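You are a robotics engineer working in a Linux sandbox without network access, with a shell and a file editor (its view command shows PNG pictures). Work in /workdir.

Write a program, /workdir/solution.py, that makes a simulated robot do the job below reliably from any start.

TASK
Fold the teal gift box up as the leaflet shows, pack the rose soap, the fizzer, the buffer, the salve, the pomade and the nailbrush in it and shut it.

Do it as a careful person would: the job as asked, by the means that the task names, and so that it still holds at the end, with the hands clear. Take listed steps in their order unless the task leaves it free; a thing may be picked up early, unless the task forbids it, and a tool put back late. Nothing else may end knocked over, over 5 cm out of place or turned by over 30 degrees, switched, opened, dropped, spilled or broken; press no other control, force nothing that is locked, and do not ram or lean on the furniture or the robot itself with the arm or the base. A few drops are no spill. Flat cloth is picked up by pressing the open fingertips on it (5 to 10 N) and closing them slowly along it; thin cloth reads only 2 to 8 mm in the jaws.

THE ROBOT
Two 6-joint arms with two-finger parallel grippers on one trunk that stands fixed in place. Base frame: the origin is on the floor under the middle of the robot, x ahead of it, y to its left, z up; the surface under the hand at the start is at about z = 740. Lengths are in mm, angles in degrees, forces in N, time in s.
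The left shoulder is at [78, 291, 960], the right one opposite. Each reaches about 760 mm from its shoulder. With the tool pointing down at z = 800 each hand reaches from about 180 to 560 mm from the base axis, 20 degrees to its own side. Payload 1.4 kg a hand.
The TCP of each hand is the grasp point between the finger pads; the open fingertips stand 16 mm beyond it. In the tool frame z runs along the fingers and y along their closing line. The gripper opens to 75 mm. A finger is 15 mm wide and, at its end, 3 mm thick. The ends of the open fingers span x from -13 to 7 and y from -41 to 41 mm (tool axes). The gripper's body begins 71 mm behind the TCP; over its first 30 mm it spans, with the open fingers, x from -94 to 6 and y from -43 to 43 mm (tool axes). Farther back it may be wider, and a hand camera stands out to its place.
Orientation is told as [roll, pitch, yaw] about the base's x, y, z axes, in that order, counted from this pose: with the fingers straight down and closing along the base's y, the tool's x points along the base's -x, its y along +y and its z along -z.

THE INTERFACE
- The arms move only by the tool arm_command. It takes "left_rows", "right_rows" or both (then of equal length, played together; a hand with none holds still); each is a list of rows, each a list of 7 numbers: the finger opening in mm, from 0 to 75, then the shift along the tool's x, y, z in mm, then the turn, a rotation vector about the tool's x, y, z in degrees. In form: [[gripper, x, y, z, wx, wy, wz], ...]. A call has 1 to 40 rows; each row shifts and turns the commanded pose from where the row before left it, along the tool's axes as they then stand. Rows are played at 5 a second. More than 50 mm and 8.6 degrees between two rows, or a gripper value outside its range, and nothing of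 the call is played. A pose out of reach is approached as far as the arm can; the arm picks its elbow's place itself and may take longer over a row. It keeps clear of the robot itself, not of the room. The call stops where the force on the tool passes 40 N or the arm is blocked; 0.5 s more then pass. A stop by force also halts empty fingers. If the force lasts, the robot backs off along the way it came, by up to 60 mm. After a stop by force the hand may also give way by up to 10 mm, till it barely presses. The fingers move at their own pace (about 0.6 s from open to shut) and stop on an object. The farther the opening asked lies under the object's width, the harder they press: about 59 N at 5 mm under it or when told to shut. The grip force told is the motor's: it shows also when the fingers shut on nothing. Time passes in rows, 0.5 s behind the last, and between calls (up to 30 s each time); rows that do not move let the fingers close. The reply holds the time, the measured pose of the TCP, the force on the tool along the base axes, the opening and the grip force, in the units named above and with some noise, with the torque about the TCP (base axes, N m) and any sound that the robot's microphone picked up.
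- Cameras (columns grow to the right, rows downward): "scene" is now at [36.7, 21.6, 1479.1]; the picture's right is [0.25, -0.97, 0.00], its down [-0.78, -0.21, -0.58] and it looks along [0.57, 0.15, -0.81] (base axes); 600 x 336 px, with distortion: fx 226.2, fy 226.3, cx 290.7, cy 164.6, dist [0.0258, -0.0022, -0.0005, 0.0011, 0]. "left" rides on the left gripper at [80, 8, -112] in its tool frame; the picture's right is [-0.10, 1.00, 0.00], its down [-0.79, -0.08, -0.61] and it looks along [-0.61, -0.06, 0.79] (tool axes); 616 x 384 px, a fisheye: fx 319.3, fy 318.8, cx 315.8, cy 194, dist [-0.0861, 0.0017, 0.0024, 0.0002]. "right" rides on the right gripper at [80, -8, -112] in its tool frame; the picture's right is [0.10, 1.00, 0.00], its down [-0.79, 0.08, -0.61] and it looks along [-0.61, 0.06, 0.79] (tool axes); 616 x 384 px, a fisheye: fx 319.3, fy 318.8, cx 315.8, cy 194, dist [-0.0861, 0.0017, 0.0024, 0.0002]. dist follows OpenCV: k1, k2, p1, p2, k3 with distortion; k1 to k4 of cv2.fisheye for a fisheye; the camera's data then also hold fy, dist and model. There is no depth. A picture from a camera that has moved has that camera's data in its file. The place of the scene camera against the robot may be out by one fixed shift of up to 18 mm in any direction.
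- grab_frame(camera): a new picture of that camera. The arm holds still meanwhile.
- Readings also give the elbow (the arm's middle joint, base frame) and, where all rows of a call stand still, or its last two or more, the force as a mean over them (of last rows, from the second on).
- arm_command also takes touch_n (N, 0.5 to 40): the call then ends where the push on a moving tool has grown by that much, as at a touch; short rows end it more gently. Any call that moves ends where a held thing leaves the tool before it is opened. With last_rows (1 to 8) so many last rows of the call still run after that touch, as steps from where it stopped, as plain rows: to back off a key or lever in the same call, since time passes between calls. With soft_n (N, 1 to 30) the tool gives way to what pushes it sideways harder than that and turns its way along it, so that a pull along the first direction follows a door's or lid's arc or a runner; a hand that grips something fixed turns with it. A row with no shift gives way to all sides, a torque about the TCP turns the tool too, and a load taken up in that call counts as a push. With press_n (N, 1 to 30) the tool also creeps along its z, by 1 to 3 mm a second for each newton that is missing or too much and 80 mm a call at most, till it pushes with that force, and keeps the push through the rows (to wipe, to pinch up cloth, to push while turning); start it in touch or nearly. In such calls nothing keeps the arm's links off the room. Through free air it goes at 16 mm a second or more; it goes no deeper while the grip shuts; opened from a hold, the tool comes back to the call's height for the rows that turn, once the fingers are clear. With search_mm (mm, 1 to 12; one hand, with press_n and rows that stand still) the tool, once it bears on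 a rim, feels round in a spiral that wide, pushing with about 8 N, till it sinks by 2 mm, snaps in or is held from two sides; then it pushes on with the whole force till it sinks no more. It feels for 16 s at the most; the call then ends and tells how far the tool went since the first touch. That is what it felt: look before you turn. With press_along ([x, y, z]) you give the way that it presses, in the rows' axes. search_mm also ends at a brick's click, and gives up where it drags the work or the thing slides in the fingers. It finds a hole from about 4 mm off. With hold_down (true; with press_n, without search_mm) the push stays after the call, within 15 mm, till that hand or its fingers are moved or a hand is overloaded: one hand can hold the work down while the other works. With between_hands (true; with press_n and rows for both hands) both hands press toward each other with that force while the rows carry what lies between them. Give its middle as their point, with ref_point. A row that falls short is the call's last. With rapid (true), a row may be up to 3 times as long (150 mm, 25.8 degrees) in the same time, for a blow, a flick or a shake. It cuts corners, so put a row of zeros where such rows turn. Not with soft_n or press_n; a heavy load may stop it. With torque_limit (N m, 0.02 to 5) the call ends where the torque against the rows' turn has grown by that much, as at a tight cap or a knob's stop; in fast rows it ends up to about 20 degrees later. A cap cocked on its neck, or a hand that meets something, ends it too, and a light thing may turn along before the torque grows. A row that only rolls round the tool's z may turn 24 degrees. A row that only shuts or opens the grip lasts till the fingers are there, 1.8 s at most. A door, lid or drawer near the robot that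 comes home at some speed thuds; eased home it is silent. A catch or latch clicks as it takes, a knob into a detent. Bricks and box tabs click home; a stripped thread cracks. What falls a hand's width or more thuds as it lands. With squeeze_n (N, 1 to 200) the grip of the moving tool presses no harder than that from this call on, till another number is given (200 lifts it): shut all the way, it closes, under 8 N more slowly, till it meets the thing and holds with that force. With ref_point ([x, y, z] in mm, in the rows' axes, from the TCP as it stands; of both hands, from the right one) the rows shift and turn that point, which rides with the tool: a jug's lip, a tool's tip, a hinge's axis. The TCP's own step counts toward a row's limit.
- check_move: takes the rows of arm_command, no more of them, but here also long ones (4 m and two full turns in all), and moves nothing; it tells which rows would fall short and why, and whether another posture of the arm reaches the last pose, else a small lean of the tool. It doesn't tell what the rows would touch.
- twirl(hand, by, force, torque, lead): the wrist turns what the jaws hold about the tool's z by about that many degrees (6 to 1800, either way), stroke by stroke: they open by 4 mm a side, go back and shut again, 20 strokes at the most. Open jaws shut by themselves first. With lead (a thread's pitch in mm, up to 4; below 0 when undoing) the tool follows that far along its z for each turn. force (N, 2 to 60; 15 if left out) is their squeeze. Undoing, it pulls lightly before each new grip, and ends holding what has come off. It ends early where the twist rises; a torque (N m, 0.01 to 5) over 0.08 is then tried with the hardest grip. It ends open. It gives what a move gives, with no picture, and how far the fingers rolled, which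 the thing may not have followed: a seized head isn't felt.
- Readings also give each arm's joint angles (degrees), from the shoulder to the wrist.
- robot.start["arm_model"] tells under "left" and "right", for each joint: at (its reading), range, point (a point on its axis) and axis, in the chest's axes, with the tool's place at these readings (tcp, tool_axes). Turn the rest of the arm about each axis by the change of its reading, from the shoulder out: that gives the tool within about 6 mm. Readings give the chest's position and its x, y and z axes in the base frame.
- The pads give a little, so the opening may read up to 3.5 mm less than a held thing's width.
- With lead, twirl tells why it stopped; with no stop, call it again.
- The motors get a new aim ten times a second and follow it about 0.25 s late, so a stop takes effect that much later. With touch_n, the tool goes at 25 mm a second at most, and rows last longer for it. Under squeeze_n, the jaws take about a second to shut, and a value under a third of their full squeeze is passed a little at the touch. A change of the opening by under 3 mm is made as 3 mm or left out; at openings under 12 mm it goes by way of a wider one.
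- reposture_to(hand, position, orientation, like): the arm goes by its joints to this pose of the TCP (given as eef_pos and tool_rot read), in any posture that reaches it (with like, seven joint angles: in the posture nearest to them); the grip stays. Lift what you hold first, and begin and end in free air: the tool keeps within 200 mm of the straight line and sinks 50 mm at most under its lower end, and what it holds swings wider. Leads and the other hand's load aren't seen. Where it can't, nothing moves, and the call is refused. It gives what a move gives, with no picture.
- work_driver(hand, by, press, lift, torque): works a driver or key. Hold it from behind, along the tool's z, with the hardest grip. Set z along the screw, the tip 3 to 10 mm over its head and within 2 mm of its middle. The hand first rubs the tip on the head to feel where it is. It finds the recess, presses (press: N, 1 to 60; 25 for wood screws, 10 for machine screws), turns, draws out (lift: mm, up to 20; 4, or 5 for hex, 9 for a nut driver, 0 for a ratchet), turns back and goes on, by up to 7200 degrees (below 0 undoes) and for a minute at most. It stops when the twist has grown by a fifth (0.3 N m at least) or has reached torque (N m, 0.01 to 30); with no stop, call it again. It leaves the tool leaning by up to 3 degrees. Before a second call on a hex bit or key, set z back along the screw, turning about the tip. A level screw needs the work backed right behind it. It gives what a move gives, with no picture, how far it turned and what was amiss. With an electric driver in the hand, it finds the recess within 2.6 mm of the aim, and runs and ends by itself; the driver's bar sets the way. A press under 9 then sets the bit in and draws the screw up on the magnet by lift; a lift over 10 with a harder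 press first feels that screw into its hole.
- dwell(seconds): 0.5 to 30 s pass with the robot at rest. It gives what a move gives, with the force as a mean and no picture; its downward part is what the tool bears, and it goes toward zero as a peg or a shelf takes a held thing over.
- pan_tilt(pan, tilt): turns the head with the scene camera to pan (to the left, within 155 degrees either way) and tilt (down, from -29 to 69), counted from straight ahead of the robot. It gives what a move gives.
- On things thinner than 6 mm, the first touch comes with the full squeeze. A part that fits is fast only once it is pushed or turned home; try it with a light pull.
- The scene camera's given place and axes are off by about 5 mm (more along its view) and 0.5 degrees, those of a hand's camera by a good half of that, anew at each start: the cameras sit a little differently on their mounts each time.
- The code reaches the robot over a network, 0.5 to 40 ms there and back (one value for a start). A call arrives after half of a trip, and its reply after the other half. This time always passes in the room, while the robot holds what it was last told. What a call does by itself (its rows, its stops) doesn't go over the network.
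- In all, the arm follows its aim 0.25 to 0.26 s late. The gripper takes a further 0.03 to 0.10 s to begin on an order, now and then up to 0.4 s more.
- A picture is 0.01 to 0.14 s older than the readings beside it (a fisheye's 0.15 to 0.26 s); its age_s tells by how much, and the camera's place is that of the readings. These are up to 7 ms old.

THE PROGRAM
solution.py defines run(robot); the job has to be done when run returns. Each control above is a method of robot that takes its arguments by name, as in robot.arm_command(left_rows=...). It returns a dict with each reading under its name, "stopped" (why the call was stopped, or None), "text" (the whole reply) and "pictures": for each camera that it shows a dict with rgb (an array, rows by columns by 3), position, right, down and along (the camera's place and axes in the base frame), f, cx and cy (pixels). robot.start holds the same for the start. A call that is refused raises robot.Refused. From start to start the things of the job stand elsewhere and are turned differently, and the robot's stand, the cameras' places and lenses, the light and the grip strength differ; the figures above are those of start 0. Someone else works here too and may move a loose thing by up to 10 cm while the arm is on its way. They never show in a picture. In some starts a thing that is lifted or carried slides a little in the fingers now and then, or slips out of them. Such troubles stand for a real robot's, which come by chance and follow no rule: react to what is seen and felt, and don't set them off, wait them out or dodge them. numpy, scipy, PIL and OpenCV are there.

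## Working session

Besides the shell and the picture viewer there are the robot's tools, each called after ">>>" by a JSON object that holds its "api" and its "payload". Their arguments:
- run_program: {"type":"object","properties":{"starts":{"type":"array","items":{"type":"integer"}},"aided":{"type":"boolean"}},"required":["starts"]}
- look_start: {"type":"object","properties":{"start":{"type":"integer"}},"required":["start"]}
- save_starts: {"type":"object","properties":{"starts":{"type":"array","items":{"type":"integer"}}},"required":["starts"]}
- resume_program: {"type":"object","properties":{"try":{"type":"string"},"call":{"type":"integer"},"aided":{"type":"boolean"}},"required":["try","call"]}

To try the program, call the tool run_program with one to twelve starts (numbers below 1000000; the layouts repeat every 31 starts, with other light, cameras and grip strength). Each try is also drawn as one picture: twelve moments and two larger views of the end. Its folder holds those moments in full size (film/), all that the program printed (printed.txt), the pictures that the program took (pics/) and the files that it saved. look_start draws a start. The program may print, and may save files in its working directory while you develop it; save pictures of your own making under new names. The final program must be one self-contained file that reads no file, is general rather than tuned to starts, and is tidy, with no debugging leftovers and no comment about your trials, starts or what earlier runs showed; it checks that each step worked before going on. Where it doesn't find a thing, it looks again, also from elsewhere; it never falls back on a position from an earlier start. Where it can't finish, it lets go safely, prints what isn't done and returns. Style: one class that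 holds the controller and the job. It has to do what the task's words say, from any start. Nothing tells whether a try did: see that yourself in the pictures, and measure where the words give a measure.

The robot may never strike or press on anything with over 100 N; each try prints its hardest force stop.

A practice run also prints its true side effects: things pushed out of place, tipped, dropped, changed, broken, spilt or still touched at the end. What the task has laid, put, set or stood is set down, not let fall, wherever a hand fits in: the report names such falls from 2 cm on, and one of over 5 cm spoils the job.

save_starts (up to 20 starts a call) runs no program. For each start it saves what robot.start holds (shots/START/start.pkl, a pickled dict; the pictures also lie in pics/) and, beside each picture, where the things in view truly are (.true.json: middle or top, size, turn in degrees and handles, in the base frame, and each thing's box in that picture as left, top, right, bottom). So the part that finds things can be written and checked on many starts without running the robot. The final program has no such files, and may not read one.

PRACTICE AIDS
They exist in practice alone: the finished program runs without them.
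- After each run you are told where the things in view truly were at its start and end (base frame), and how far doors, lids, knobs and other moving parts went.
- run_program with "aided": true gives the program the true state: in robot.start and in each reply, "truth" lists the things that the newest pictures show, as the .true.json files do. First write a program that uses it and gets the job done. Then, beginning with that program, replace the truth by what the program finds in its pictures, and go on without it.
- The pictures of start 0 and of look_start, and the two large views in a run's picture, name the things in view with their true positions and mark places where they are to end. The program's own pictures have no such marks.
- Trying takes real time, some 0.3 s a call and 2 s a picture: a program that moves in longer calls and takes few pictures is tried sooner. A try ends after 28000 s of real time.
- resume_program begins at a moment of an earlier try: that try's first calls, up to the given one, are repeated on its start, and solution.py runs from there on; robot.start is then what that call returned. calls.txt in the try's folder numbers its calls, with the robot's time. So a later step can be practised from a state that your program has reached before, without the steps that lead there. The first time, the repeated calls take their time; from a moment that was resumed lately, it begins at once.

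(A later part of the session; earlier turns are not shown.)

>>> {"api": "run_program", "payload": {"starts": [128,134,141,144,147,148,150,154,135,152,129,124], "aided": true}}

```text
start 128: the program ran to its end; ended at 2428 s after 1290 calls; force stops 2, the hardest at 42 N; side effects: none; picture: runs/091_start128/film.png
truly, at the start (base frame, mm): teal gift box middle [370.0, -33.0, 741.0], turned 6.0 degrees; rose soap middle [366.0, -306.0, 750.0], turned 145.0 degrees; teal gift box inside top [370.0, -31.0, 743.0], turned 6.0 degrees; fizzer middle [271.0, -266.0, 750.0], turned 46.0 degrees; buffer middle [625.0, 332.0, 750.0], turned -147.0 degrees; salve middle [535.0, -290.0, 749.0], turned 146.0 degrees; pomade middle [495.0, 450.0, 749.0], turned -69.0 degrees; nailbrush middle [412.0, 462.0, 750.0], turned 131.0 degrees; teal gift box front wall middle [381.0, -139.0, 741.0], turned to -0.0 degrees (shut 90.0, open 0.0); teal gift box left front ear middle [261.0, -152.0, 741.0], turned to -0.0 degrees (shut 90.0, open 0.0); teal gift box wall top middle [384.0, -166.0, 741.0], turned to -0.0 degrees (shut 90.0, open 0.0); teal gift box left side middle [249.0, -46.0, 741.0], turned to 0.0 degrees (shut 90.0, open 0.0); teal gift box inner wall middle [387.0, -194.0, 741.0], turned to -0.0 degrees (shut 90.0, open 0.0); teal gift box left lid wing middle [237.0, 165.0, 741.0], turned to 0.0 degrees (shut 90.0, open 0.0); teal gift box lid middle [348.0, 173.0, 741.0], turned to 0.0 degrees (shut 90.0, open 0.0); teal gift box right front ear middle [501.0, -127.0, 741.0], turned to -0.0 degrees (shut 90.0, open 0.0)
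truly, at the end (base frame, mm): teal gift box middle [393.0, -77.0, 741.0], turned 1.0 degrees; teal gift box inside top [393.0, -76.0, 743.0], turned 1.0 degrees; buffer middle [444.0, -49.0, 753.0], turned 90.0 degrees; pomade middle [391.0, -46.0, 752.0], turned 171.0 degrees; nailbrush middle [334.0, -52.0, 753.0], turned 90.0 degrees; teal gift box left front ear middle [327.0, -157.0, 766.0], turned to 89.6 degrees (shut 90.0, open 0.0); teal gift box wall top middle [394.0, -156.0, 791.0], turned to 88.5 degrees (shut 90.0, open 0.0); teal gift box front wall middle [394.0, -159.0, 766.0], turned to 89.4 degrees (shut 90.0, open 0.0); teal gift box inner wall middle [394.0, -152.0, 767.0], turned to 90.7 degrees (shut 90.0, open 0.0); teal gift box lid flap middle [394.0, -148.0, 766.0], turned to 85.6 degrees (shut 90.0, open 0.0)
truly, parts that move: teal gift box front wall turns from 90 (shut) to 0 (open) degrees: -0 at the start, -0.4 to 91.9 on the way, 89.4 at the end; teal gift box left front ear turns from 90 (shut) to 0 (open) degrees: -0 at the start, -7.3 to 144.4 on the way, 89.6 at the end; teal gift box wall top turns from 90 (shut) to 0 (open) degrees: -0 at the start, -0.5 to 89.9 on the way, 88.5 at the end; teal gift box left side turns from 90 (shut) to 0 (open) degrees: 0 at the start, 0 to 137.7 on the way, 89.2 at the end; teal gift box inner wall turns from 90 (shut) to 0 (open) degrees: -0 at the start, -0 to 129.5 on the way, 90.7 at the end; teal gift box left lid wing turns from 90 (shut) to 0 (open) degrees: 0 at the start, 0 to 165.3 on the way, 88.7 at the end; teal gift box lid turns from 90 (shut) to 0 (open) degrees: 0 at the start, -0.5 to 94.1 on the way, 94.1 at the end; teal gift box right front ear turns from 90 (shut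) to 0 (open) degrees: -0 at the start, -13.5 to 146.6 on the way, 89.6 at the end
DONE 331 heed: force at 42 N (the readi; 509 heed: force at 40 N (the readi; 611 roll_in: the inner wall does not ; 722 lock_tabs: the tabs do not click ho

start 134: the program ran to its end; ended at 2094 s after 1076 calls; force stops 1, the hardest at 40 N; side effects: none; picture: runs/091_start134/film.png
truly, at the start (base frame, mm): teal gift box middle [471.0, -52.0, 741.0], turned -9.0 degrees; rose soap middle [390.0, -304.0, 750.0], turned -53.0 degrees; teal gift box inside top [472.0, -50.0, 743.0], turned -9.0 degrees; fizzer middle [511.0, -359.0, 750.0], turned -167.0 degrees; buffer middle [384.0, 385.0, 750.0], turned 15.0 degrees; salve middle [306.0, -256.0, 749.0], turned 145.0 degrees; pomade middle [472.0, 298.0, 749.0], turned 13.0 degrees; nailbrush middle [600.0, 347.0, 750.0], turned -52.0 degrees; teal gift box left back ear middle [368.0, 71.0, 741.0], turned to 0.0 degrees (shut 90.0, open 0.0); teal gift box left lid wing middle [394.0, 173.0, 741.0], turned to 0.0 degrees (shut 90.0, open 0.0); teal gift box left side middle [352.0, -33.0, 741.0], turned to 0.0 degrees (shut 90.0, open 0.0); teal gift box back wall middle [487.0, 54.0, 741.0], turned to -0.0 degrees (shut 90.0, open 0.0); teal gift box left front ear middle [336.0, -139.0, 741.0], turned to -0.0 degrees (shut 90.0, open 0.0); teal gift box lid middle [503.0, 153.0, 741.0], turned to 0.0 degrees (shut 90.0, open 0.0); teal gift box lid flap middle [517.0, 249.0, 741.0], turned to 0.0 degrees (shut 90.0, open 0.0); teal gift box front wall middle [455.0, -157.0, 741.0], turned to -0.0 degrees (shut 90.0, open 0.0)
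truly, at the end (base frame, mm): teal gift box middle [385.0, -73.0, 741.0], turned 0.0 degrees; teal gift box inside top [385.0, -71.0, 743.0], turned 0.0 degrees; buffer middle [439.0, -49.0, 753.0], turned -91.0 degrees; pomade middle [385.0, -37.0, 752.0], turned 12.0 degrees; nailbrush middle [330.0, -45.0, 753.0], turned -91.0 degrees; teal gift box left front ear middle [317.0, -151.0, 766.0], turned to 89.6 degrees (shut 90.0, open 0.0); teal gift box wall top middle [385.0, -151.0, 791.0], turned to 88.1 degrees (shut 90.0, open 0.0); teal gift box front wall middle [385.0, -155.0, 766.0], turned to 89.4 degrees (shut 90.0, open 0.0); teal gift box inner wall middle [385.0, -147.0, 767.0], turned to 91.0 degrees (shut 90.0, open 0.0); teal gift box lid flap middle [385.0, -143.0, 769.0], turned to 86.6 degrees (shut 90.0, open 0.0)
truly, parts that move: teal gift box left back ear turns from 90 (shut) to 0 (open) degrees: 0 at the start, -11 to 172 on the way, 89.5 at the end; teal gift box left lid wing turns from 90 (shut) to 0 (open) degrees: 0 at the start, 0 to 163.9 on the way, 89.4 at the end; teal gift box left side turns from 90 (shut) to 0 (open) degrees: 0 at the start, 0 to 139.9 on the way, 89.2 at the end; teal gift box back wall turns from 90 (shut) to 0 (open) degrees: -0 at the start, -0.9 to 90.6 on the way, 87.5 at the end; teal gift box left front ear turns from 90 (shut) to 0 (open) degrees: -0 at the start, -11 to 145 on the way, 89.6 at the end; teal gift box lid turns from 90 (shut) to 0 (open) degrees: 0 at the start, -0.7 to 93.1 on the way, 93.1 at the end; teal gift box lid flap turns from 90 (shut) to 0 (open) degrees: 0 at the start, 0 to 105.9 on the way, 86.6 at the end; teal gift box front wall turns from 90 (shut) to 0 (open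) degrees: -0 at the start, -0.5 to 92.3 on the way, 89.4 at the end
DONE 242 heed: force at 40 N (the readi

start 141: the program ran to its end; ended at 2403 s after 1272 calls; force stops 1, the hardest at 40 N; side effects: none; picture: runs/091_start141/film.png
truly, at the start (base frame, mm): teal gift box middle [460.0, -58.0, 741.0], turned -9.0 degrees; rose soap middle [344.0, -332.0, 750.0], turned 90.0 degrees; teal gift box inside top [460.0, -56.0, 743.0], turned -9.0 degrees; fizzer middle [609.0, -259.0, 750.0], turned 14.0 degrees; buffer middle [435.0, 316.0, 750.0], turned -31.0 degrees; salve middle [548.0, -398.0, 749.0], turned -157.0 degrees; pomade middle [750.0, 245.0, 749.0], turned -99.0 degrees; nailbrush middle [309.0, 229.0, 750.0], turned 114.0 degrees; teal gift box left back ear middle [357.0, 65.0, 741.0], turned to 0.0 degrees (shut 90.0, open 0.0); teal gift box left lid wing middle [383.0, 167.0, 741.0], turned to 0.0 degrees (shut 90.0, open 0.0); teal gift box left side middle [340.0, -39.0, 741.0], turned to 0.0 degrees (shut 90.0, open 0.0); teal gift box back wall middle [477.0, 47.0, 741.0], turned to -0.0 degrees (shut 90.0, open 0.0); teal gift box lid middle [492.0, 147.0, 741.0], turned to 0.0 degrees (shut 90.0, open 0.0); teal gift box left front ear middle [324.0, -145.0, 741.0], turned to -0.0 degrees (shut 90.0, open 0.0); teal gift box lid flap middle [507.0, 242.0, 741.0], turned to 0.0 degrees (shut 90.0, open 0.0); teal gift box front wall middle [444.0, -163.0, 741.0], turned to -0.0 degrees (shut 90.0, open 0.0)
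truly, at the end (base frame, mm): teal gift box middle [388.0, -97.0, 741.0], turned 0.0 degrees; teal gift box inside top [388.0, -95.0, 743.0], turned 0.0 degrees; buffer middle [440.0, -74.0, 753.0], turned -90.0 degrees; pomade middle [385.0, -69.0, 752.0], turned -83.0 degrees; nailbrush middle [330.0, -66.0, 753.0], turned 89.0 degrees; teal gift box left front ear middle [320.0, -175.0, 766.0], turned to 89.6 degrees (shut 90.0, open 0.0); teal gift box wall top middle [388.0, -175.0, 791.0], turned to 88.4 degrees (shut 90.0, open 0.0); teal gift box front wall middle [388.0, -178.0, 766.0], turned to 89.4 degrees (shut 90.0, open 0.0); teal gift box inner wall middle [388.0, -171.0, 767.0], turned to 90.7 degrees (shut 90.0, open 0.0); teal gift box lid flap middle [388.0, -167.0, 767.0], turned to 86.1 degrees (shut 90.0, open 0.0)
truly, parts that move: teal gift box left back ear turns from 90 (shut) to 0 (open) degrees: 0 at the start, -13.3 to 172 on the way, 89.5 at the end; teal gift box left lid wing turns from 90 (shut) to 0 (open) degrees: 0 at the start, 0 to 165.2 on the way, 89.8 at the end; teal gift box left side turns from 90 (shut) to 0 (open) degrees: 0 at the start, 0 to 141.2 on the way, 89.3 at the end; teal gift box back wall turns from 90 (shut) to 0 (open) degrees: -0 at the start, -1.1 to 90.6 on the way, 87.5 at the end; teal gift box lid turns from 90 (shut) to 0 (open) degrees: 0 at the start, -0.5 to 93.6 on the way, 93.6 at the end; teal gift box left front ear turns from 90 (shut) to 0 (open) degrees: -0 at the start, -13.3 to 142.5 on the way, 89.6 at the end; teal gift box lid flap turns from 90 (shut) to 0 (open) degrees: 0 at the start, 0 to 100.8 on the way, 86.1 at the end; teal gift box front wall turns from 90 (shut) to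 0 (open) degrees: -0 at the start, -1.6 to 91.8 on the way, 89.4 at the end
DONE 528 heed: stopped in row 15 (right; 829 heed: force at 40 N (the readi; 1138 check_hold: the rose soap is not hel

start 144: the program ran to its end; ended at 2274 s after 1237 calls; force stops 0; side effects: none; picture: runs/091_start144/film.png
truly, at the start (base frame, mm): teal gift box middle [438.0, -115.0, 741.0], turned 24.0 degrees; rose soap middle [334.0, -404.0, 750.0], turned -77.0 degrees; teal gift box inside top [438.0, -113.0, 743.0], turned 24.0 degrees; fizzer middle [428.0, -369.0, 750.0], turned -168.0 degrees; buffer middle [549.0, 118.0, 750.0], turned 8.0 degrees; salve middle [296.0, -290.0, 749.0], turned -123.0 degrees; pomade middle [289.0, 243.0, 749.0], turned -172.0 degrees; nailbrush middle [328.0, 423.0, 750.0], turned 144.0 degrees; teal gift box left side middle [328.0, -165.0, 741.0], turned to 0.0 degrees (shut 90.0, open 0.0); teal gift box left front ear middle [373.0, -263.0, 741.0], turned to -0.0 degrees (shut 90.0, open 0.0); teal gift box left back ear middle [285.0, -69.0, 741.0], turned to 0.0 degrees (shut 90.0, open 0.0); teal gift box front wall middle [482.0, -212.0, 741.0], turned to -0.0 degrees (shut 90.0, open 0.0); teal gift box wall top middle [494.0, -237.0, 741.0], turned to -0.0 degrees (shut 90.0, open 0.0); teal gift box inner wall middle [505.0, -262.0, 741.0], turned to -0.0 degrees (shut 90.0, open 0.0); teal gift box back wall middle [394.0, -18.0, 741.0], turned to -0.0 degrees (shut 90.0, open 0.0); teal gift box left lid wing middle [250.0, 31.0, 741.0], turned to 0.0 degrees (shut 90.0, open 0.0)
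truly, at the end (base frame, mm): teal gift box middle [394.0, -81.0, 741.0], turned 0.0 degrees; teal gift box inside top [394.0, -79.0, 743.0], turned 0.0 degrees; buffer middle [447.0, -51.0, 753.0], turned -90.0 degrees; pomade middle [392.0, -45.0, 752.0], turned -141.0 degrees; nailbrush middle [339.0, -52.0, 753.0], turned 90.0 degrees; teal gift box left front ear middle [327.0, -159.0, 766.0], turned to 89.6 degrees (shut 90.0, open 0.0); teal gift box wall top middle [395.0, -159.0, 791.0], turned to 88.1 degrees (shut 90.0, open 0.0); teal gift box front wall middle [395.0, -162.0, 766.0], turned to 89.4 degrees (shut 90.0, open 0.0); teal gift box inner wall middle [395.0, -155.0, 767.0], turned to 91.1 degrees (shut 90.0, open 0.0)
truly, parts that move: teal gift box left side turns from 90 (shut) to 0 (open) degrees: 0 at the start, 0 to 134.1 on the way, 89.2 at the end; teal gift box left front ear turns from 90 (shut) to 0 (open) degrees: -0 at the start, -0.1 to 146.9 on the way, 89.6 at the end; teal gift box left back ear turns from 90 (shut) to 0 (open) degrees: 0 at the start, -0.1 to 172 on the way, 89.6 at the end; teal gift box front wall turns from 90 (shut) to 0 (open) degrees: -0 at the start, -0.9 to 92.3 on the way, 89.4 at the end; teal gift box wall top turns from 90 (shut) to 0 (open) degrees: -0 at the start, -0.7 to 89.6 on the way, 88.1 at the end; teal gift box inner wall turns from 90 (shut) to 0 (open) degrees: -0 at the start, -0 to 126.5 on the way, 91.1 at the end; teal gift box back wall turns from 90 (shut) to 0 (open) degrees: -0 at the start, -0.9 to 90.5 on the way, 87.6 at the end; teal gift box left lid wing turns from 90 (shut) to 0 (open) degrees: 0 at the start, 0 to 158.9 on the way, 89.4 at the end
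DONE 682 lock_tabs: the tabs do not click ho

start 147: the program ran to its end; ended at 2269 s after 1230 calls; force stops 1, the hardest at 40 N; side effects: none; picture: runs/091_start147/film.png
truly, at the start (base frame, mm): teal gift box middle [322.0, -19.0, 741.0], turned -17.0 degrees; rose soap middle [451.0, -259.0, 750.0], turned -160.0 degrees; teal gift box inside top [322.0, -17.0, 743.0], turned -17.0 degrees; fizzer middle [342.0, -286.0, 750.0], turned 41.0 degrees; buffer middle [554.0, 273.0, 750.0], turned 144.0 degrees; salve middle [539.0, -29.0, 749.0], turned -43.0 degrees; pomade middle [429.0, 356.0, 749.0], turned -35.0 degrees; nailbrush middle [518.0, 419.0, 750.0], turned -116.0 degrees; teal gift box lid middle [383.0, 179.0, 741.0], turned to 0.0 degrees (shut 90.0, open 0.0); teal gift box front wall middle [291.0, -120.0, 741.0], turned to -0.0 degrees (shut 90.0, open 0.0); teal gift box wall top middle [283.0, -147.0, 741.0], turned to -0.0 degrees (shut 90.0, open 0.0); teal gift box inner wall middle [274.0, -173.0, 741.0], turned to 0.0 degrees (shut 90.0, open 0.0); teal gift box back wall middle [353.0, 83.0, 741.0], turned to -0.0 degrees (shut 90.0, open 0.0); teal gift box left lid wing middle [278.0, 215.0, 741.0], turned to 0.0 degrees (shut 90.0, open 0.0); teal gift box right front ear middle [406.0, -157.0, 741.0], turned to -0.0 degrees (shut 90.0, open 0.0); teal gift box lid flap middle [411.0, 272.0, 741.0], turned to 0.0 degrees (shut 90.0, open 0.0)
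truly, at the end (base frame, mm): teal gift box middle [377.0, -79.0, 741.0], turned 0.0 degrees; teal gift box inside top [377.0, -77.0, 743.0], turned 0.0 degrees; buffer middle [433.0, -56.0, 753.0], turned 90.0 degrees; pomade middle [378.0, -52.0, 752.0], turned -124.0 degrees; nailbrush middle [322.0, -50.0, 753.0], turned 90.0 degrees; teal gift box wall top middle [377.0, -157.0, 791.0], turned to 87.7 degrees (shut 90.0, open 0.0); teal gift box left front ear middle [310.0, -157.0, 766.0], turned to 89.6 degrees (shut 90.0, open 0.0); teal gift box front wall middle [377.0, -161.0, 766.0], turned to 89.4 degrees (shut 90.0, open 0.0); teal gift box inner wall middle [377.0, -154.0, 767.0], turned to 91.4 degrees (shut 90.0, open 0.0)
truly, parts that move: teal gift box lid turns from 90 (shut) to 0 (open) degrees: 0 at the start, -0.5 to 94.8 on the way, 94.8 at the end; teal gift box front wall turns from 90 (shut) to 0 (open) degrees: -0 at the start, -0.8 to 92.2 on the way, 89.4 at the end; teal gift box wall top turns from 90 (shut) to 0 (open) degrees: -0 at the start, -0.4 to 89.5 on the way, 87.7 at the end; teal gift box inner wall turns from 90 (shut) to 0 (open) degrees: 0 at the start, 0 to 126.1 on the way, 91.4 at the end; teal gift box back wall turns from 90 (shut) to 0 (open) degrees: -0 at the start, -1.4 to 90.6 on the way, 87.6 at the end; teal gift box left lid wing turns from 90 (shut) to 0 (open) degrees: 0 at the start, 0 to 164.5 on the way, 93.2 at the end; teal gift box right front ear turns from 90 (shut) to 0 (open) degrees: -0 at the start, -5.8 to 146.5 on the way, 89.6 at the end; teal gift box lid flap turns from 90 (shut) to 0 (open) degrees: 0 at the start, 0 to 105.7 on the way, 84.9 at the end
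DONE 151 inspect: the buffer is not where ; 264 heed: force at 40 N (the readi; 656 lock_tabs: the tabs do not click ho

start 148: the program ran to its end; ended at 2296 s after 1251 calls; force stops 0; side effects: none; picture: runs/091_start148/film.png
truly, at the start (base frame, mm): teal gift box middle [404.0, 72.0, 741.0], turned -5.0 degrees; rose soap middle [390.0, -272.0, 750.0], turned -134.0 degrees; teal gift box inside top [404.0, 73.0, 743.0], turned -5.0 degrees; fizzer middle [567.0, -234.0, 750.0], turned -69.0 degrees; buffer middle [424.0, 445.0, 750.0], turned -84.0 degrees; salve middle [597.0, -309.0, 749.0], turned 41.0 degrees; pomade middle [527.0, 454.0, 749.0], turned -145.0 degrees; nailbrush middle [358.0, 488.0, 750.0], turned 63.0 degrees; teal gift box left back ear middle [293.0, 188.0, 741.0], turned to 0.0 degrees (shut 90.0, open 0.0); teal gift box left lid wing middle [312.0, 291.0, 741.0], turned to 0.0 degrees (shut 90.0, open 0.0); teal gift box back wall middle [413.0, 177.0, 741.0], turned to -0.0 degrees (shut 90.0, open 0.0); teal gift box lid middle [423.0, 278.0, 741.0], turned to 0.0 degrees (shut 90.0, open 0.0); teal gift box left side middle [283.0, 82.0, 741.0], turned to 0.0 degrees (shut 90.0, open 0.0); teal gift box lid flap middle [431.0, 374.0, 741.0], turned to 0.0 degrees (shut 90.0, open 0.0); teal gift box right lid wing middle [533.0, 271.0, 741.0], turned to 0.0 degrees (shut 90.0, open 0.0); teal gift box right back ear middle [534.0, 166.0, 741.0], turned to 0.0 degrees (shut 90.0, open 0.0)
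truly, at the end (base frame, mm): teal gift box middle [401.0, -75.0, 741.0], turned 0.0 degrees; rose soap middle [398.0, -105.0, 753.0], turned -91.0 degrees; teal gift box inside top [401.0, -73.0, 743.0], turned 0.0 degrees; buffer middle [453.0, -51.0, 753.0], turned 90.0 degrees; pomade middle [397.0, -43.0, 752.0], turned 96.0 degrees; nailbrush middle [342.0, -50.0, 753.0], turned -90.0 degrees; teal gift box left front ear middle [334.0, -154.0, 766.0], turned to 89.6 degrees (shut 90.0, open 0.0); teal gift box wall top middle [401.0, -153.0, 791.0], turned to 88.0 degrees (shut 90.0, open 0.0); teal gift box front wall middle [401.0, -157.0, 766.0], turned to 89.4 degrees (shut 90.0, open 0.0); teal gift box inner wall middle [401.0, -150.0, 767.0], turned to 91.2 degrees (shut 90.0, open 0.0)
truly, parts that move: teal gift box left back ear turns from 90 (shut) to 0 (open) degrees: 0 at the start, -5 to 172 on the way, 89.5 at the end; teal gift box left lid wing turns from 90 (shut) to 0 (open) degrees: 0 at the start, 0 to 164.5 on the way, 92.3 at the end; teal gift box back wall turns from 90 (shut) to 0 (open) degrees: -0 at the start, -0.8 to 90.6 on the way, 87.5 at the end; teal gift box lid turns from 90 (shut) to 0 (open) degrees: 0 at the start, -0.6 to 93.8 on the way, 93.8 at the end; teal gift box left side turns from 90 (shut) to 0 (open) degrees: 0 at the start, 0 to 137 on the way, 89.2 at the end; teal gift box lid flap turns from 90 (shut) to 0 (open) degrees: 0 at the start, 0 to 107.5 on the way, 86 at the end; teal gift box right lid wing turns from 90 (shut) to 0 (open) degrees: 0 at the start, 0 to 166.6 on the way, 94 at the end; teal gift box right back ear turns from 90 (shut) to 0 (open) degrees: 0 at the start, -7.7 to 172 on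 the way, 89.5 at the end
DONE 613 lock_tabs: the tabs do not click ho; 1054 check_hold: the nailbrush is not hel

start 150: the program ran to its end; ended at 2133 s after 1127 calls; force stops 0; side effects: none; picture: runs/091_start150/film.png
truly, at the start (base frame, mm): teal gift box middle [428.0, -28.0, 741.0], turned -19.0 degrees; rose soap middle [345.0, -325.0, 750.0], turned -145.0 degrees; teal gift box inside top [428.0, -27.0, 743.0], turned -19.0 degrees; fizzer middle [366.0, -416.0, 750.0], turned 95.0 degrees; buffer middle [367.0, 319.0, 750.0], turned -167.0 degrees; salve middle [625.0, -275.0, 749.0], turned -129.0 degrees; pomade middle [290.0, 409.0, 749.0], turned -52.0 degrees; nailbrush middle [624.0, 443.0, 750.0], turned -140.0 degrees; teal gift box left back ear middle [348.0, 111.0, 741.0], turned to 0.0 degrees (shut 90.0, open 0.0); teal gift box left lid wing middle [392.0, 207.0, 741.0], turned to 0.0 degrees (shut 90.0, open 0.0); teal gift box left side middle [313.0, 11.0, 741.0], turned to 0.0 degrees (shut 90.0, open 0.0); teal gift box back wall middle [462.0, 72.0, 741.0], turned to -0.0 degrees (shut 90.0, open 0.0); teal gift box lid middle [495.0, 167.0, 741.0], turned to 0.0 degrees (shut 90.0, open 0.0); teal gift box lid flap middle [527.0, 259.0, 741.0], turned to 0.0 degrees (shut 90.0, open 0.0); teal gift box left front ear middle [278.0, -91.0, 741.0], turned to -0.0 degrees (shut 90.0, open 0.0); teal gift box inner wall middle [375.0, -181.0, 741.0], turned to -0.0 degrees (shut 90.0, open 0.0)
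truly, at the end (base frame, mm): teal gift box middle [394.0, -76.0, 741.0], turned 0.0 degrees; teal gift box inside top [394.0, -74.0, 743.0], turned 0.0 degrees; buffer middle [448.0, -49.0, 753.0], turned 89.0 degrees; pomade middle [394.0, -44.0, 752.0], turned 150.0 degrees; nailbrush middle [338.0, -47.0, 753.0], turned 90.0 degrees; teal gift box left front ear middle [326.0, -154.0, 766.0], turned to 89.6 degrees (shut 90.0, open 0.0); teal gift box wall top middle [393.0, -154.0, 791.0], turned to 87.5 degrees (shut 90.0, open 0.0); teal gift box front wall middle [393.0, -158.0, 766.0], turned to 89.4 degrees (shut 90.0, open 0.0); teal gift box inner wall middle [393.0, -150.0, 767.0], turned to 91.8 degrees (shut 90.0, open 0.0)
truly, parts that move: teal gift box left back ear turns from 90 (shut) to 0 (open) degrees: 0 at the start, -2.5 to 172 on the way, 89.6 at the end; teal gift box left lid wing turns from 90 (shut) to 0 (open) degrees: 0 at the start, 0 to 163.4 on the way, 90.3 at the end; teal gift box left side turns from 90 (shut) to 0 (open) degrees: 0 at the start, 0 to 135.7 on the way, 89.2 at the end; teal gift box back wall turns from 90 (shut) to 0 (open) degrees: -0 at the start, -0.7 to 90.6 on the way, 87.6 at the end; teal gift box lid turns from 90 (shut) to 0 (open) degrees: 0 at the start, -0.6 to 94.6 on the way, 94.6 at the end; teal gift box lid flap turns from 90 (shut) to 0 (open) degrees: 0 at the start, 0 to 102.3 on the way, 85 at the end; teal gift box left front ear turns from 90 (shut) to 0 (open) degrees: -0 at the start, -2.5 to 146.9 on the way, 89.6 at the end; teal gift box inner wall turns from 90 (shut) to 0 (open) degrees: -0 at the start, -0 to 126.5 on the way, 91.8 at the end
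DONE 107 check_hold: the pomade is not held

start 154: the program ran to its end; ended at 2216 s after 1165 calls; force stops 2, the hardest at 43 N; side effects: none; picture: runs/091_start154/film.png
truly, at the start (base frame, mm): teal gift box middle [328.0, -76.0, 741.0], turned 29.0 degrees; rose soap middle [327.0, -360.0, 750.0], turned 6.0 degrees; teal gift box inside top [327.0, -74.0, 743.0], turned 29.0 degrees; fizzer middle [580.0, -359.0, 750.0], turned -53.0 degrees; buffer middle [447.0, 211.0, 750.0], turned 110.0 degrees; salve middle [231.0, -329.0, 749.0], turned -160.0 degrees; pomade middle [405.0, 289.0, 749.0], turned 28.0 degrees; nailbrush middle [440.0, 395.0, 750.0], turned 18.0 degrees; teal gift box front wall middle [380.0, -168.0, 741.0], turned to -0.0 degrees (shut 90.0, open 0.0); teal gift box wall top middle [394.0, -193.0, 741.0], turned to -0.0 degrees (shut 90.0, open 0.0); teal gift box inner wall middle [407.0, -217.0, 741.0], turned to -0.0 degrees (shut 90.0, open 0.0); teal gift box left front ear middle [275.0, -229.0, 741.0], turned to -0.0 degrees (shut 90.0, open 0.0); teal gift box left side middle [222.0, -135.0, 741.0], turned to 0.0 degrees (shut 90.0, open 0.0); teal gift box right front ear middle [486.0, -110.0, 741.0], turned to -0.0 degrees (shut 90.0, open 0.0); teal gift box right lid wing middle [322.0, 162.0, 741.0], turned to 0.0 degrees (shut 90.0, open 0.0); teal gift box lid middle [227.0, 105.0, 741.0], turned to 0.0 degrees (shut 90.0, open 0.0)
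truly, at the end (base frame, mm): teal gift box middle [392.0, -83.0, 741.0], turned 0.0 degrees; teal gift box inside top [392.0, -81.0, 743.0], turned 0.0 degrees; buffer middle [444.0, -58.0, 753.0], turned 90.0 degrees; pomade middle [388.0, -50.0, 752.0], turned -62.0 degrees; nailbrush middle [335.0, -59.0, 753.0], turned -90.0 degrees; teal gift box left front ear middle [325.0, -162.0, 766.0], turned to 89.6 degrees (shut 90.0, open 0.0); teal gift box wall top middle [393.0, -162.0, 791.0], turned to 83.1 degrees (shut 90.0, open 0.0); teal gift box front wall middle [393.0, -165.0, 766.0], turned to 89.4 degrees (shut 90.0, open 0.0); teal gift box inner wall middle [393.0, -158.0, 767.0], turned to 96.0 degrees (shut 90.0, open 0.0); teal gift box lid flap middle [393.0, -153.0, 769.0], turned to 86.5 degrees (shut 90.0, open 0.0)
truly, parts that move: teal gift box front wall turns from 90 (shut) to 0 (open) degrees: -0 at the start, -0.4 to 91.1 on the way, 89.4 at the end; teal gift box wall top turns from 90 (shut) to 0 (open) degrees: -0 at the start, -1.5 to 84.1 on the way, 83.1 at the end; teal gift box inner wall turns from 90 (shut) to 0 (open) degrees: -0 at the start, -0 to 126.6 on the way, 96 at the end; teal gift box left front ear turns from 90 (shut) to 0 (open) degrees: -0 at the start, -10.2 to 143.6 on the way, 89.6 at the end; teal gift box left side turns from 90 (shut) to 0 (open) degrees: 0 at the start, 0 to 140.1 on the way, 89 at the end; teal gift box right front ear turns from 90 (shut) to 0 (open) degrees: -0 at the start, -11 to 145 on the way, 89.6 at the end; teal gift box right lid wing turns from 90 (shut) to 0 (open) degrees: 0 at the start, 0 to 165.9 on the way, 90.4 at the end; teal gift box lid turns from 90 (shut) to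 0 (open) degrees: 0 at the start, -0.5 to 93.2 on the way, 93.2 at the end
DONE 249 heed: force at 43 N (the readi; 578 heed: force at 41 N (the readi

start 135: the program ran to its end; ended at 2240 s after 1175 calls; force stops 1, the hardest at 41 N; side effects: none; picture: runs/091_start135/film.png
truly, at the start (base frame, mm): teal gift box middle [423.0, -20.0, 741.0], turned 1.0 degrees; rose soap middle [379.0, -350.0, 750.0], turned 11.0 degrees; teal gift box inside top [423.0, -19.0, 743.0], turned 1.0 degrees; fizzer middle [521.0, -285.0, 750.0], turned -5.0 degrees; buffer middle [522.0, 473.0, 750.0], turned -28.0 degrees; salve middle [588.0, -413.0, 749.0], turned 2.0 degrees; pomade middle [288.0, 306.0, 749.0], turned -44.0 degrees; nailbrush middle [656.0, 193.0, 750.0], turned 163.0 degrees; teal gift box left lid wing middle [307.0, 188.0, 741.0], turned to 0.0 degrees (shut 90.0, open 0.0); teal gift box lid middle [418.0, 187.0, 741.0], turned to 0.0 degrees (shut 90.0, open 0.0); teal gift box left back ear middle [300.0, 83.0, 741.0], turned to 0.0 degrees (shut 90.0, open 0.0); teal gift box back wall middle [421.0, 86.0, 741.0], turned to -0.0 degrees (shut 90.0, open 0.0); teal gift box lid flap middle [416.0, 283.0, 741.0], turned to 0.0 degrees (shut 90.0, open 0.0); teal gift box left front ear middle [304.0, -130.0, 741.0], turned to -0.0 degrees (shut 90.0, open 0.0); teal gift box left side middle [302.0, -23.0, 741.0], turned to 0.0 degrees (shut 90.0, open 0.0); teal gift box right lid wing middle [529.0, 193.0, 741.0], turned to 0.0 degrees (shut 90.0, open 0.0)
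truly, at the end (base frame, mm): teal gift box middle [385.0, -90.0, 741.0], turned 0.0 degrees; teal gift box inside top [385.0, -88.0, 743.0], turned 0.0 degrees; buffer middle [435.0, -66.0, 753.0], turned -90.0 degrees; pomade middle [384.0, -58.0, 752.0], turned -45.0 degrees; nailbrush middle [325.0, -60.0, 753.0], turned 89.0 degrees; teal gift box left front ear middle [317.0, -169.0, 766.0], turned to 89.6 degrees (shut 90.0, open 0.0); teal gift box wall top middle [385.0, -169.0, 791.0], turned to 88.1 degrees (shut 90.0, open 0.0); teal gift box front wall middle [385.0, -172.0, 766.0], turned to 89.4 degrees (shut 90.0, open 0.0); teal gift box inner wall middle [385.0, -165.0, 767.0], turned to 91.1 degrees (shut 90.0, open 0.0); teal gift box lid flap middle [385.0, -160.0, 765.0], turned to 85.5 degrees (shut 90.0, open 0.0)
truly, parts that move: teal gift box left lid wing turns from 90 (shut) to 0 (open) degrees: 0 at the start, 0 to 165.1 on the way, 89.6 at the end; teal gift box lid turns from 90 (shut) to 0 (open) degrees: 0 at the start, -0.5 to 94.2 on the way, 94.2 at the end; teal gift box left back ear turns from 90 (shut) to 0 (open) degrees: 0 at the start, -10.7 to 172 on the way, 89.6 at the end; teal gift box back wall turns from 90 (shut) to 0 (open) degrees: -0 at the start, -1.2 to 90.6 on the way, 87.6 at the end; teal gift box lid flap turns from 90 (shut) to 0 (open) degrees: 0 at the start, 0 to 106.4 on the way, 85.5 at the end; teal gift box left front ear turns from 90 (shut) to 0 (open) degrees: -0 at the start, -10.7 to 146 on the way, 89.6 at the end; teal gift box left side turns from 90 (shut) to 0 (open) degrees: 0 at the start, 0 to 141.8 on the way, 89.2 at the end; teal gift box right lid wing turns from 90 (shut) to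 0 (open) degrees: 0 at the start, 0 to 163.3 on the way, 92.8 at the end
DONE 689 heed: force at 41 N (the readi

start 152: the program ran to its end; ended at 1304 s after 696 calls; force stops 2, the hardest at 80 N; side effects: gift on the floor; picture: runs/091_start152/film.png
truly, at the start (base frame, mm): teal gift box middle [505.0, -15.0, 741.0], turned -159.0 degrees; rose soap middle [609.0, -392.0, 750.0], turned -147.0 degrees; teal gift box inside top [505.0, -16.0, 743.0], turned -159.0 degrees; fizzer middle [469.0, -455.0, 750.0], turned -122.0 degrees; buffer middle [633.0, 307.0, 750.0], turned 84.0 degrees; salve middle [478.0, -344.0, 749.0], turned -129.0 degrees; pomade middle [449.0, 242.0, 749.0], turned -97.0 degrees; nailbrush middle [456.0, 390.0, 750.0], turned -78.0 degrees; teal gift box right back ear middle [431.0, -157.0, 741.0], turned to 0.0 degrees (shut 90.0, open 0.0); teal gift box inner wall middle [446.0, 136.0, 741.0], turned to 0.0 degrees (shut 90.0, open 0.0); teal gift box wall top middle [456.0, 110.0, 741.0], turned to -0.0 degrees (shut 90.0, open 0.0); teal gift box right front ear middle [353.0, 41.0, 741.0], turned to -0.0 degrees (shut 90.0, open 0.0); teal gift box right side middle [392.0, -59.0, 741.0], turned to 0.0 degrees (shut 90.0, open 0.0); teal gift box front wall middle [466.0, 84.0, 741.0], turned to -0.0 degrees (shut 90.0, open 0.0); teal gift box right lid wing middle [478.0, -251.0, 741.0], turned to 0.0 degrees (shut 90.0, open 0.0); teal gift box back wall middle [543.0, -114.0, 741.0], turned to -0.0 degrees (shut 90.0, open 0.0)
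truly, at the end (base frame, mm): teal gift box middle [285.0, 452.0, 2.0], turned -156.0 degrees; rose soap middle [395.0, -384.0, 750.0], turned -119.0 degrees; teal gift box inside top [286.0, 451.0, 3.0], turned -156.0 degrees; fizzer middle [469.0, -455.0, 750.0], turned -122.0 degrees; buffer middle [443.0, 291.0, 750.0], turned 90.0 degrees; salve middle [517.0, -394.0, 749.0], turned -69.0 degrees; pomade middle [532.0, 279.0, 749.0], turned -97.0 degrees; nailbrush middle [456.0, 390.0, 750.0], turned -78.0 degrees
truly, parts that move: teal gift box right back ear turns from 90 (shut) to 0 (open) degrees: 0 at the start, -5.4 to 143.3 on the way, 77.2 at the end; teal gift box inner wall turns from 90 (shut) to 0 (open) degrees: 0 at the start, 0 to 76.9 on the way, 38.6 at the end; teal gift box wall top turns from 90 (shut) to 0 (open) degrees: -0 at the start, -0.2 to 10.9 on the way, 0 at the end; teal gift box right front ear turns from 90 (shut) to 0 (open) degrees: -0 at the start, -5.4 to 145.7 on the way, 76.3 at the end; teal gift box right side turns from 90 (shut) to 0 (open) degrees: 0 at the start, 0 to 137.2 on the way, 73.8 at the end; teal gift box front wall turns from 90 (shut) to 0 (open) degrees: -0 at the start, -1.4 to 1 on the way, -0.1 at the end; teal gift box right lid wing turns from 90 (shut) to 0 (open) degrees: 0 at the start, 0 to 0 on the way, 0 at the end; teal gift box back wall turns from 90 (shut) to 0 (open) degrees: -0 at the start, -0.7 to 0.3 on the way, -0 at the end
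FAILED in inner 696 AssertionError('gave up') 266 heed: force at 40 N (the readi; 574 heed: force at 80 N (the readi; 593 find_box: the box cannot be found; 607 find_box: the box cannot be found; 621 find_box: the box cannot be found; 635 find_box: the box cannot be found; 649 find_box: the box cannot be found; 663 find_box: the box cannot be found

start 129: the program ran to its end; ended at 2252 s after 1190 calls; force stops 0; side effects: none; picture: runs/091_start129/film.png
truly, at the start (base frame, mm): teal gift box middle [433.0, -56.0, 741.0], turned -179.0 degrees; rose soap middle [587.0, -453.0, 750.0], turned -76.0 degrees; teal gift box inside top [433.0, -57.0, 743.0], turned -179.0 degrees; fizzer middle [392.0, -531.0, 750.0], turned 71.0 degrees; buffer middle [429.0, 189.0, 750.0], turned -11.0 degrees; salve middle [323.0, -353.0, 749.0], turned -65.0 degrees; pomade middle [256.0, 18.0, 749.0], turned 12.0 degrees; nailbrush middle [502.0, 289.0, 750.0], turned -123.0 degrees; teal gift box right front ear middle [310.0, 49.0, 741.0], turned to -0.0 degrees (shut 90.0, open 0.0); teal gift box right side middle [312.0, -58.0, 741.0], turned to 0.0 degrees (shut 90.0, open 0.0); teal gift box right lid wing middle [327.0, -268.0, 741.0], turned to 0.0 degrees (shut 90.0, open 0.0); teal gift box right back ear middle [315.0, -164.0, 741.0], turned to 0.0 degrees (shut 90.0, open 0.0); teal gift box front wall middle [431.0, 51.0, 741.0], turned to -0.0 degrees (shut 90.0, open 0.0); teal gift box wall top middle [431.0, 78.0, 741.0], turned to -0.0 degrees (shut 90.0, open 0.0); teal gift box inner wall middle [430.0, 106.0, 741.0], turned to 0.0 degrees (shut 90.0, open 0.0); teal gift box lid middle [437.0, -263.0, 741.0], turned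 to 0.0 degrees (shut 90.0, open 0.0)
truly, at the end (base frame, mm): teal gift box middle [384.0, 79.0, 741.0], turned -179.0 degrees; teal gift box inside top [384.0, 77.0, 743.0], turned -179.0 degrees; teal gift box wall top middle [383.0, 157.0, 791.0], turned to 88.9 degrees (shut 90.0, open 0.0); teal gift box front wall middle [383.0, 161.0, 766.0], turned to 89.4 degrees (shut 90.0, open 0.0); teal gift box inner wall middle [384.0, 153.0, 767.0], turned to 90.3 degrees (shut 90.0, open 0.0); teal gift box lid flap middle [384.0, 149.0, 764.0], turned to 85.6 degrees (shut 90.0, open 0.0)
truly, parts that move: teal gift box right front ear turns from 90 (shut) to 0 (open) degrees: -0 at the start, -5.2 to 147.2 on the way, 89.6 at the end; teal gift box right side turns from 90 (shut) to 0 (open) degrees: 0 at the start, 0 to 136.7 on the way, 89.6 at the end; teal gift box right lid wing turns from 90 (shut) to 0 (open) degrees: 0 at the start, -0.1 to 162.3 on the way, 91 at the end; teal gift box right back ear turns from 90 (shut) to 0 (open) degrees: 0 at the start, -5.1 to 172 on the way, 90 at the end; teal gift box front wall turns from 90 (shut) to 0 (open) degrees: -0 at the start, -0.5 to 92.9 on the way, 89.4 at the end; teal gift box wall top turns from 90 (shut) to 0 (open) degrees: -0 at the start, -0.4 to 90.2 on the way, 88.9 at the end; teal gift box inner wall turns from 90 (shut) to 0 (open) degrees: 0 at the start, 0 to 125.9 on the way, 90.3 at the end; teal gift box lid turns from 90 (shut) to 0 (open) degrees: 0 at the start, -0.5 to 94.2 on the way, 94.2 at the end
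DONE 972 inspect: the rose soap is not whe; 1109 shut: the box is not where it

start 124: the program ran to its end; ended at 2115 s after 1112 calls; force stops 0; side effects: none; picture: runs/091_start124/film.png
truly, at the start (base frame, mm): teal gift box middle [359.0, 27.0, 741.0], turned -3.0 degrees; rose soap middle [613.0, -288.0, 750.0], turned -164.0 degrees; teal gift box inside top [359.0, 28.0, 743.0], turned -3.0 degrees; fizzer middle [375.0, -283.0, 750.0], turned 110.0 degrees; buffer middle [538.0, 491.0, 750.0], turned -153.0 degrees; salve middle [450.0, -396.0, 749.0], turned -7.0 degrees; pomade middle [365.0, 473.0, 749.0], turned -169.0 degrees; nailbrush middle [549.0, 362.0, 750.0], turned -120.0 degrees; teal gift box lid middle [370.0, 234.0, 741.0], turned to 0.0 degrees (shut 90.0, open 0.0); teal gift box back wall middle [365.0, 133.0, 741.0], turned to -0.0 degrees (shut 90.0, open 0.0); teal gift box left lid wing middle [260.0, 243.0, 741.0], turned to 0.0 degrees (shut 90.0, open 0.0); teal gift box lid flap middle [375.0, 330.0, 741.0], turned to 0.0 degrees (shut 90.0, open 0.0); teal gift box right lid wing middle [481.0, 231.0, 741.0], turned to 0.0 degrees (shut 90.0, open 0.0); teal gift box left back ear middle [244.0, 139.0, 741.0], turned to 0.0 degrees (shut 90.0, open 0.0); teal gift box right back ear middle [486.0, 126.0, 741.0], turned to 0.0 degrees (shut 90.0, open 0.0); teal gift box left side middle [238.0, 33.0, 741.0], turned to 0.0 degrees (shut 90.0, open 0.0)
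truly, at the end (base frame, mm): teal gift box middle [388.0, -82.0, 741.0], turned 0.0 degrees; buffer middle [439.0, -52.0, 753.0], turned 90.0 degrees; pomade middle [385.0, -48.0, 752.0], turned 72.0 degrees; nailbrush middle [332.0, -56.0, 753.0], turned 91.0 degrees; teal gift box left front ear middle [321.0, -160.0, 766.0], turned to 89.6 degrees (shut 90.0, open 0.0); teal gift box wall top middle [388.0, -160.0, 791.0], turned to 88.0 degrees (shut 90.0, open 0.0); teal gift box front wall middle [388.0, -164.0, 766.0], turned to 89.4 degrees (shut 90.0, open 0.0); teal gift box inner wall middle [388.0, -157.0, 767.0], turned to 91.2 degrees (shut 90.0, open 0.0); teal gift box lid flap middle [388.0, -152.0, 766.0], turned to 85.9 degrees (shut 90.0, open 0.0)
truly, parts that move: teal gift box lid turns from 90 (shut) to 0 (open) degrees: 0 at the start, -0.6 to 93.9 on the way, 93.9 at the end; teal gift box back wall turns from 90 (shut) to 0 (open) degrees: -0 at the start, -0.8 to 90.6 on the way, 87.8 at the end; teal gift box left lid wing turns from 90 (shut) to 0 (open) degrees: 0 at the start, 0 to 160.9 on the way, 91 at the end; teal gift box lid flap turns from 90 (shut) to 0 (open) degrees: 0 at the start, 0 to 113.3 on the way, 85.9 at the end; teal gift box right lid wing turns from 90 (shut) to 0 (open) degrees: 0 at the start, 0 to 163.4 on the way, 88.4 at the end; teal gift box left back ear turns from 90 (shut) to 0 (open) degrees: 0 at the start, -0.9 to 172 on the way, 90.5 at the end; teal gift box right back ear turns from 90 (shut) to 0 (open) degrees: 0 at the start, -8.5 to 172 on the way, 91.4 at the end; teal gift box left side turns from 90 (shut) to 0 (open) degrees: 0 at the start, 0 to 131.9 on the way, 89.2 at the end
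DONE 861 check_hold: the buffer is not held
```

```bash
cd /workdir && ls && wc -l src/*.py && cp -r src bak_091 && ls runs | tail -30
```

```text
__pycache__
af.py
ai.py
ai2.py
al.py
bak_087
bak_088
bak_089
build.py
cal31.pkl
calb0.pkl
calb13.pkl
calb31.pkl
calb4.pkl
cals.pkl
cals.py
dev
e0.py
e1.py
e2.py
e3_rise.py
e4.py
e5.py
e6.py
e7.py
ed.py
eg.py
eg2.py
ev.py
evc.py
final.sh
fl.py
flatfit.py
fo.py
fs.py
hg.py
hg2.py
hg3.py
hg4.py
items_data.py
last.sh
lib.py
log.pkl
mk.sh
mock.py
mont.py
mx.py
pics
r9.py
rc.py
rch.py
replay.py
ri.py
runs
shots
sight.pkl
solution.py
src
start0
sub.py
sv.py
t1.py
t10.py
t11.py
t12.py
t13.py
t14.py
t15.py
t16.py
t17.py
t18.py
t19.py
t2.py
t20.py
t21.py
t22.py
t23.py
t24.py
t2b.py
t3.py
t3b.py
t4.py
t5.py
t6.py
t7.py
t8.py
t9.py
tc.py
tr.py
v
v1.py
v2.py
v3.py
vf.py
vl.py
wr.py
x1.py
   487 src/a_head.py
   121 src/a_items.py
   279 src/b_motion.py
   202 src/c_sight.py
   263 src/d_fold.py
   346 src/e_tray.py
   290 src/f_items.py
    70 src/g_job.py
   136 src/z_dev.py
  2194 total
088_start25
088_start27
088_start29
088_start5
088_start9
089_start32
089_start34
089_start36
089_start37
089_start40
089_start42
089_start45
089_start46
089_start50
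089_start52
089_start53
089_start90
090_start53
091_start124
091_start128
091_start129
091_start134
091_start135
091_start141
091_start144
091_start147
091_start148
091_start150
091_start152
091_start154
```

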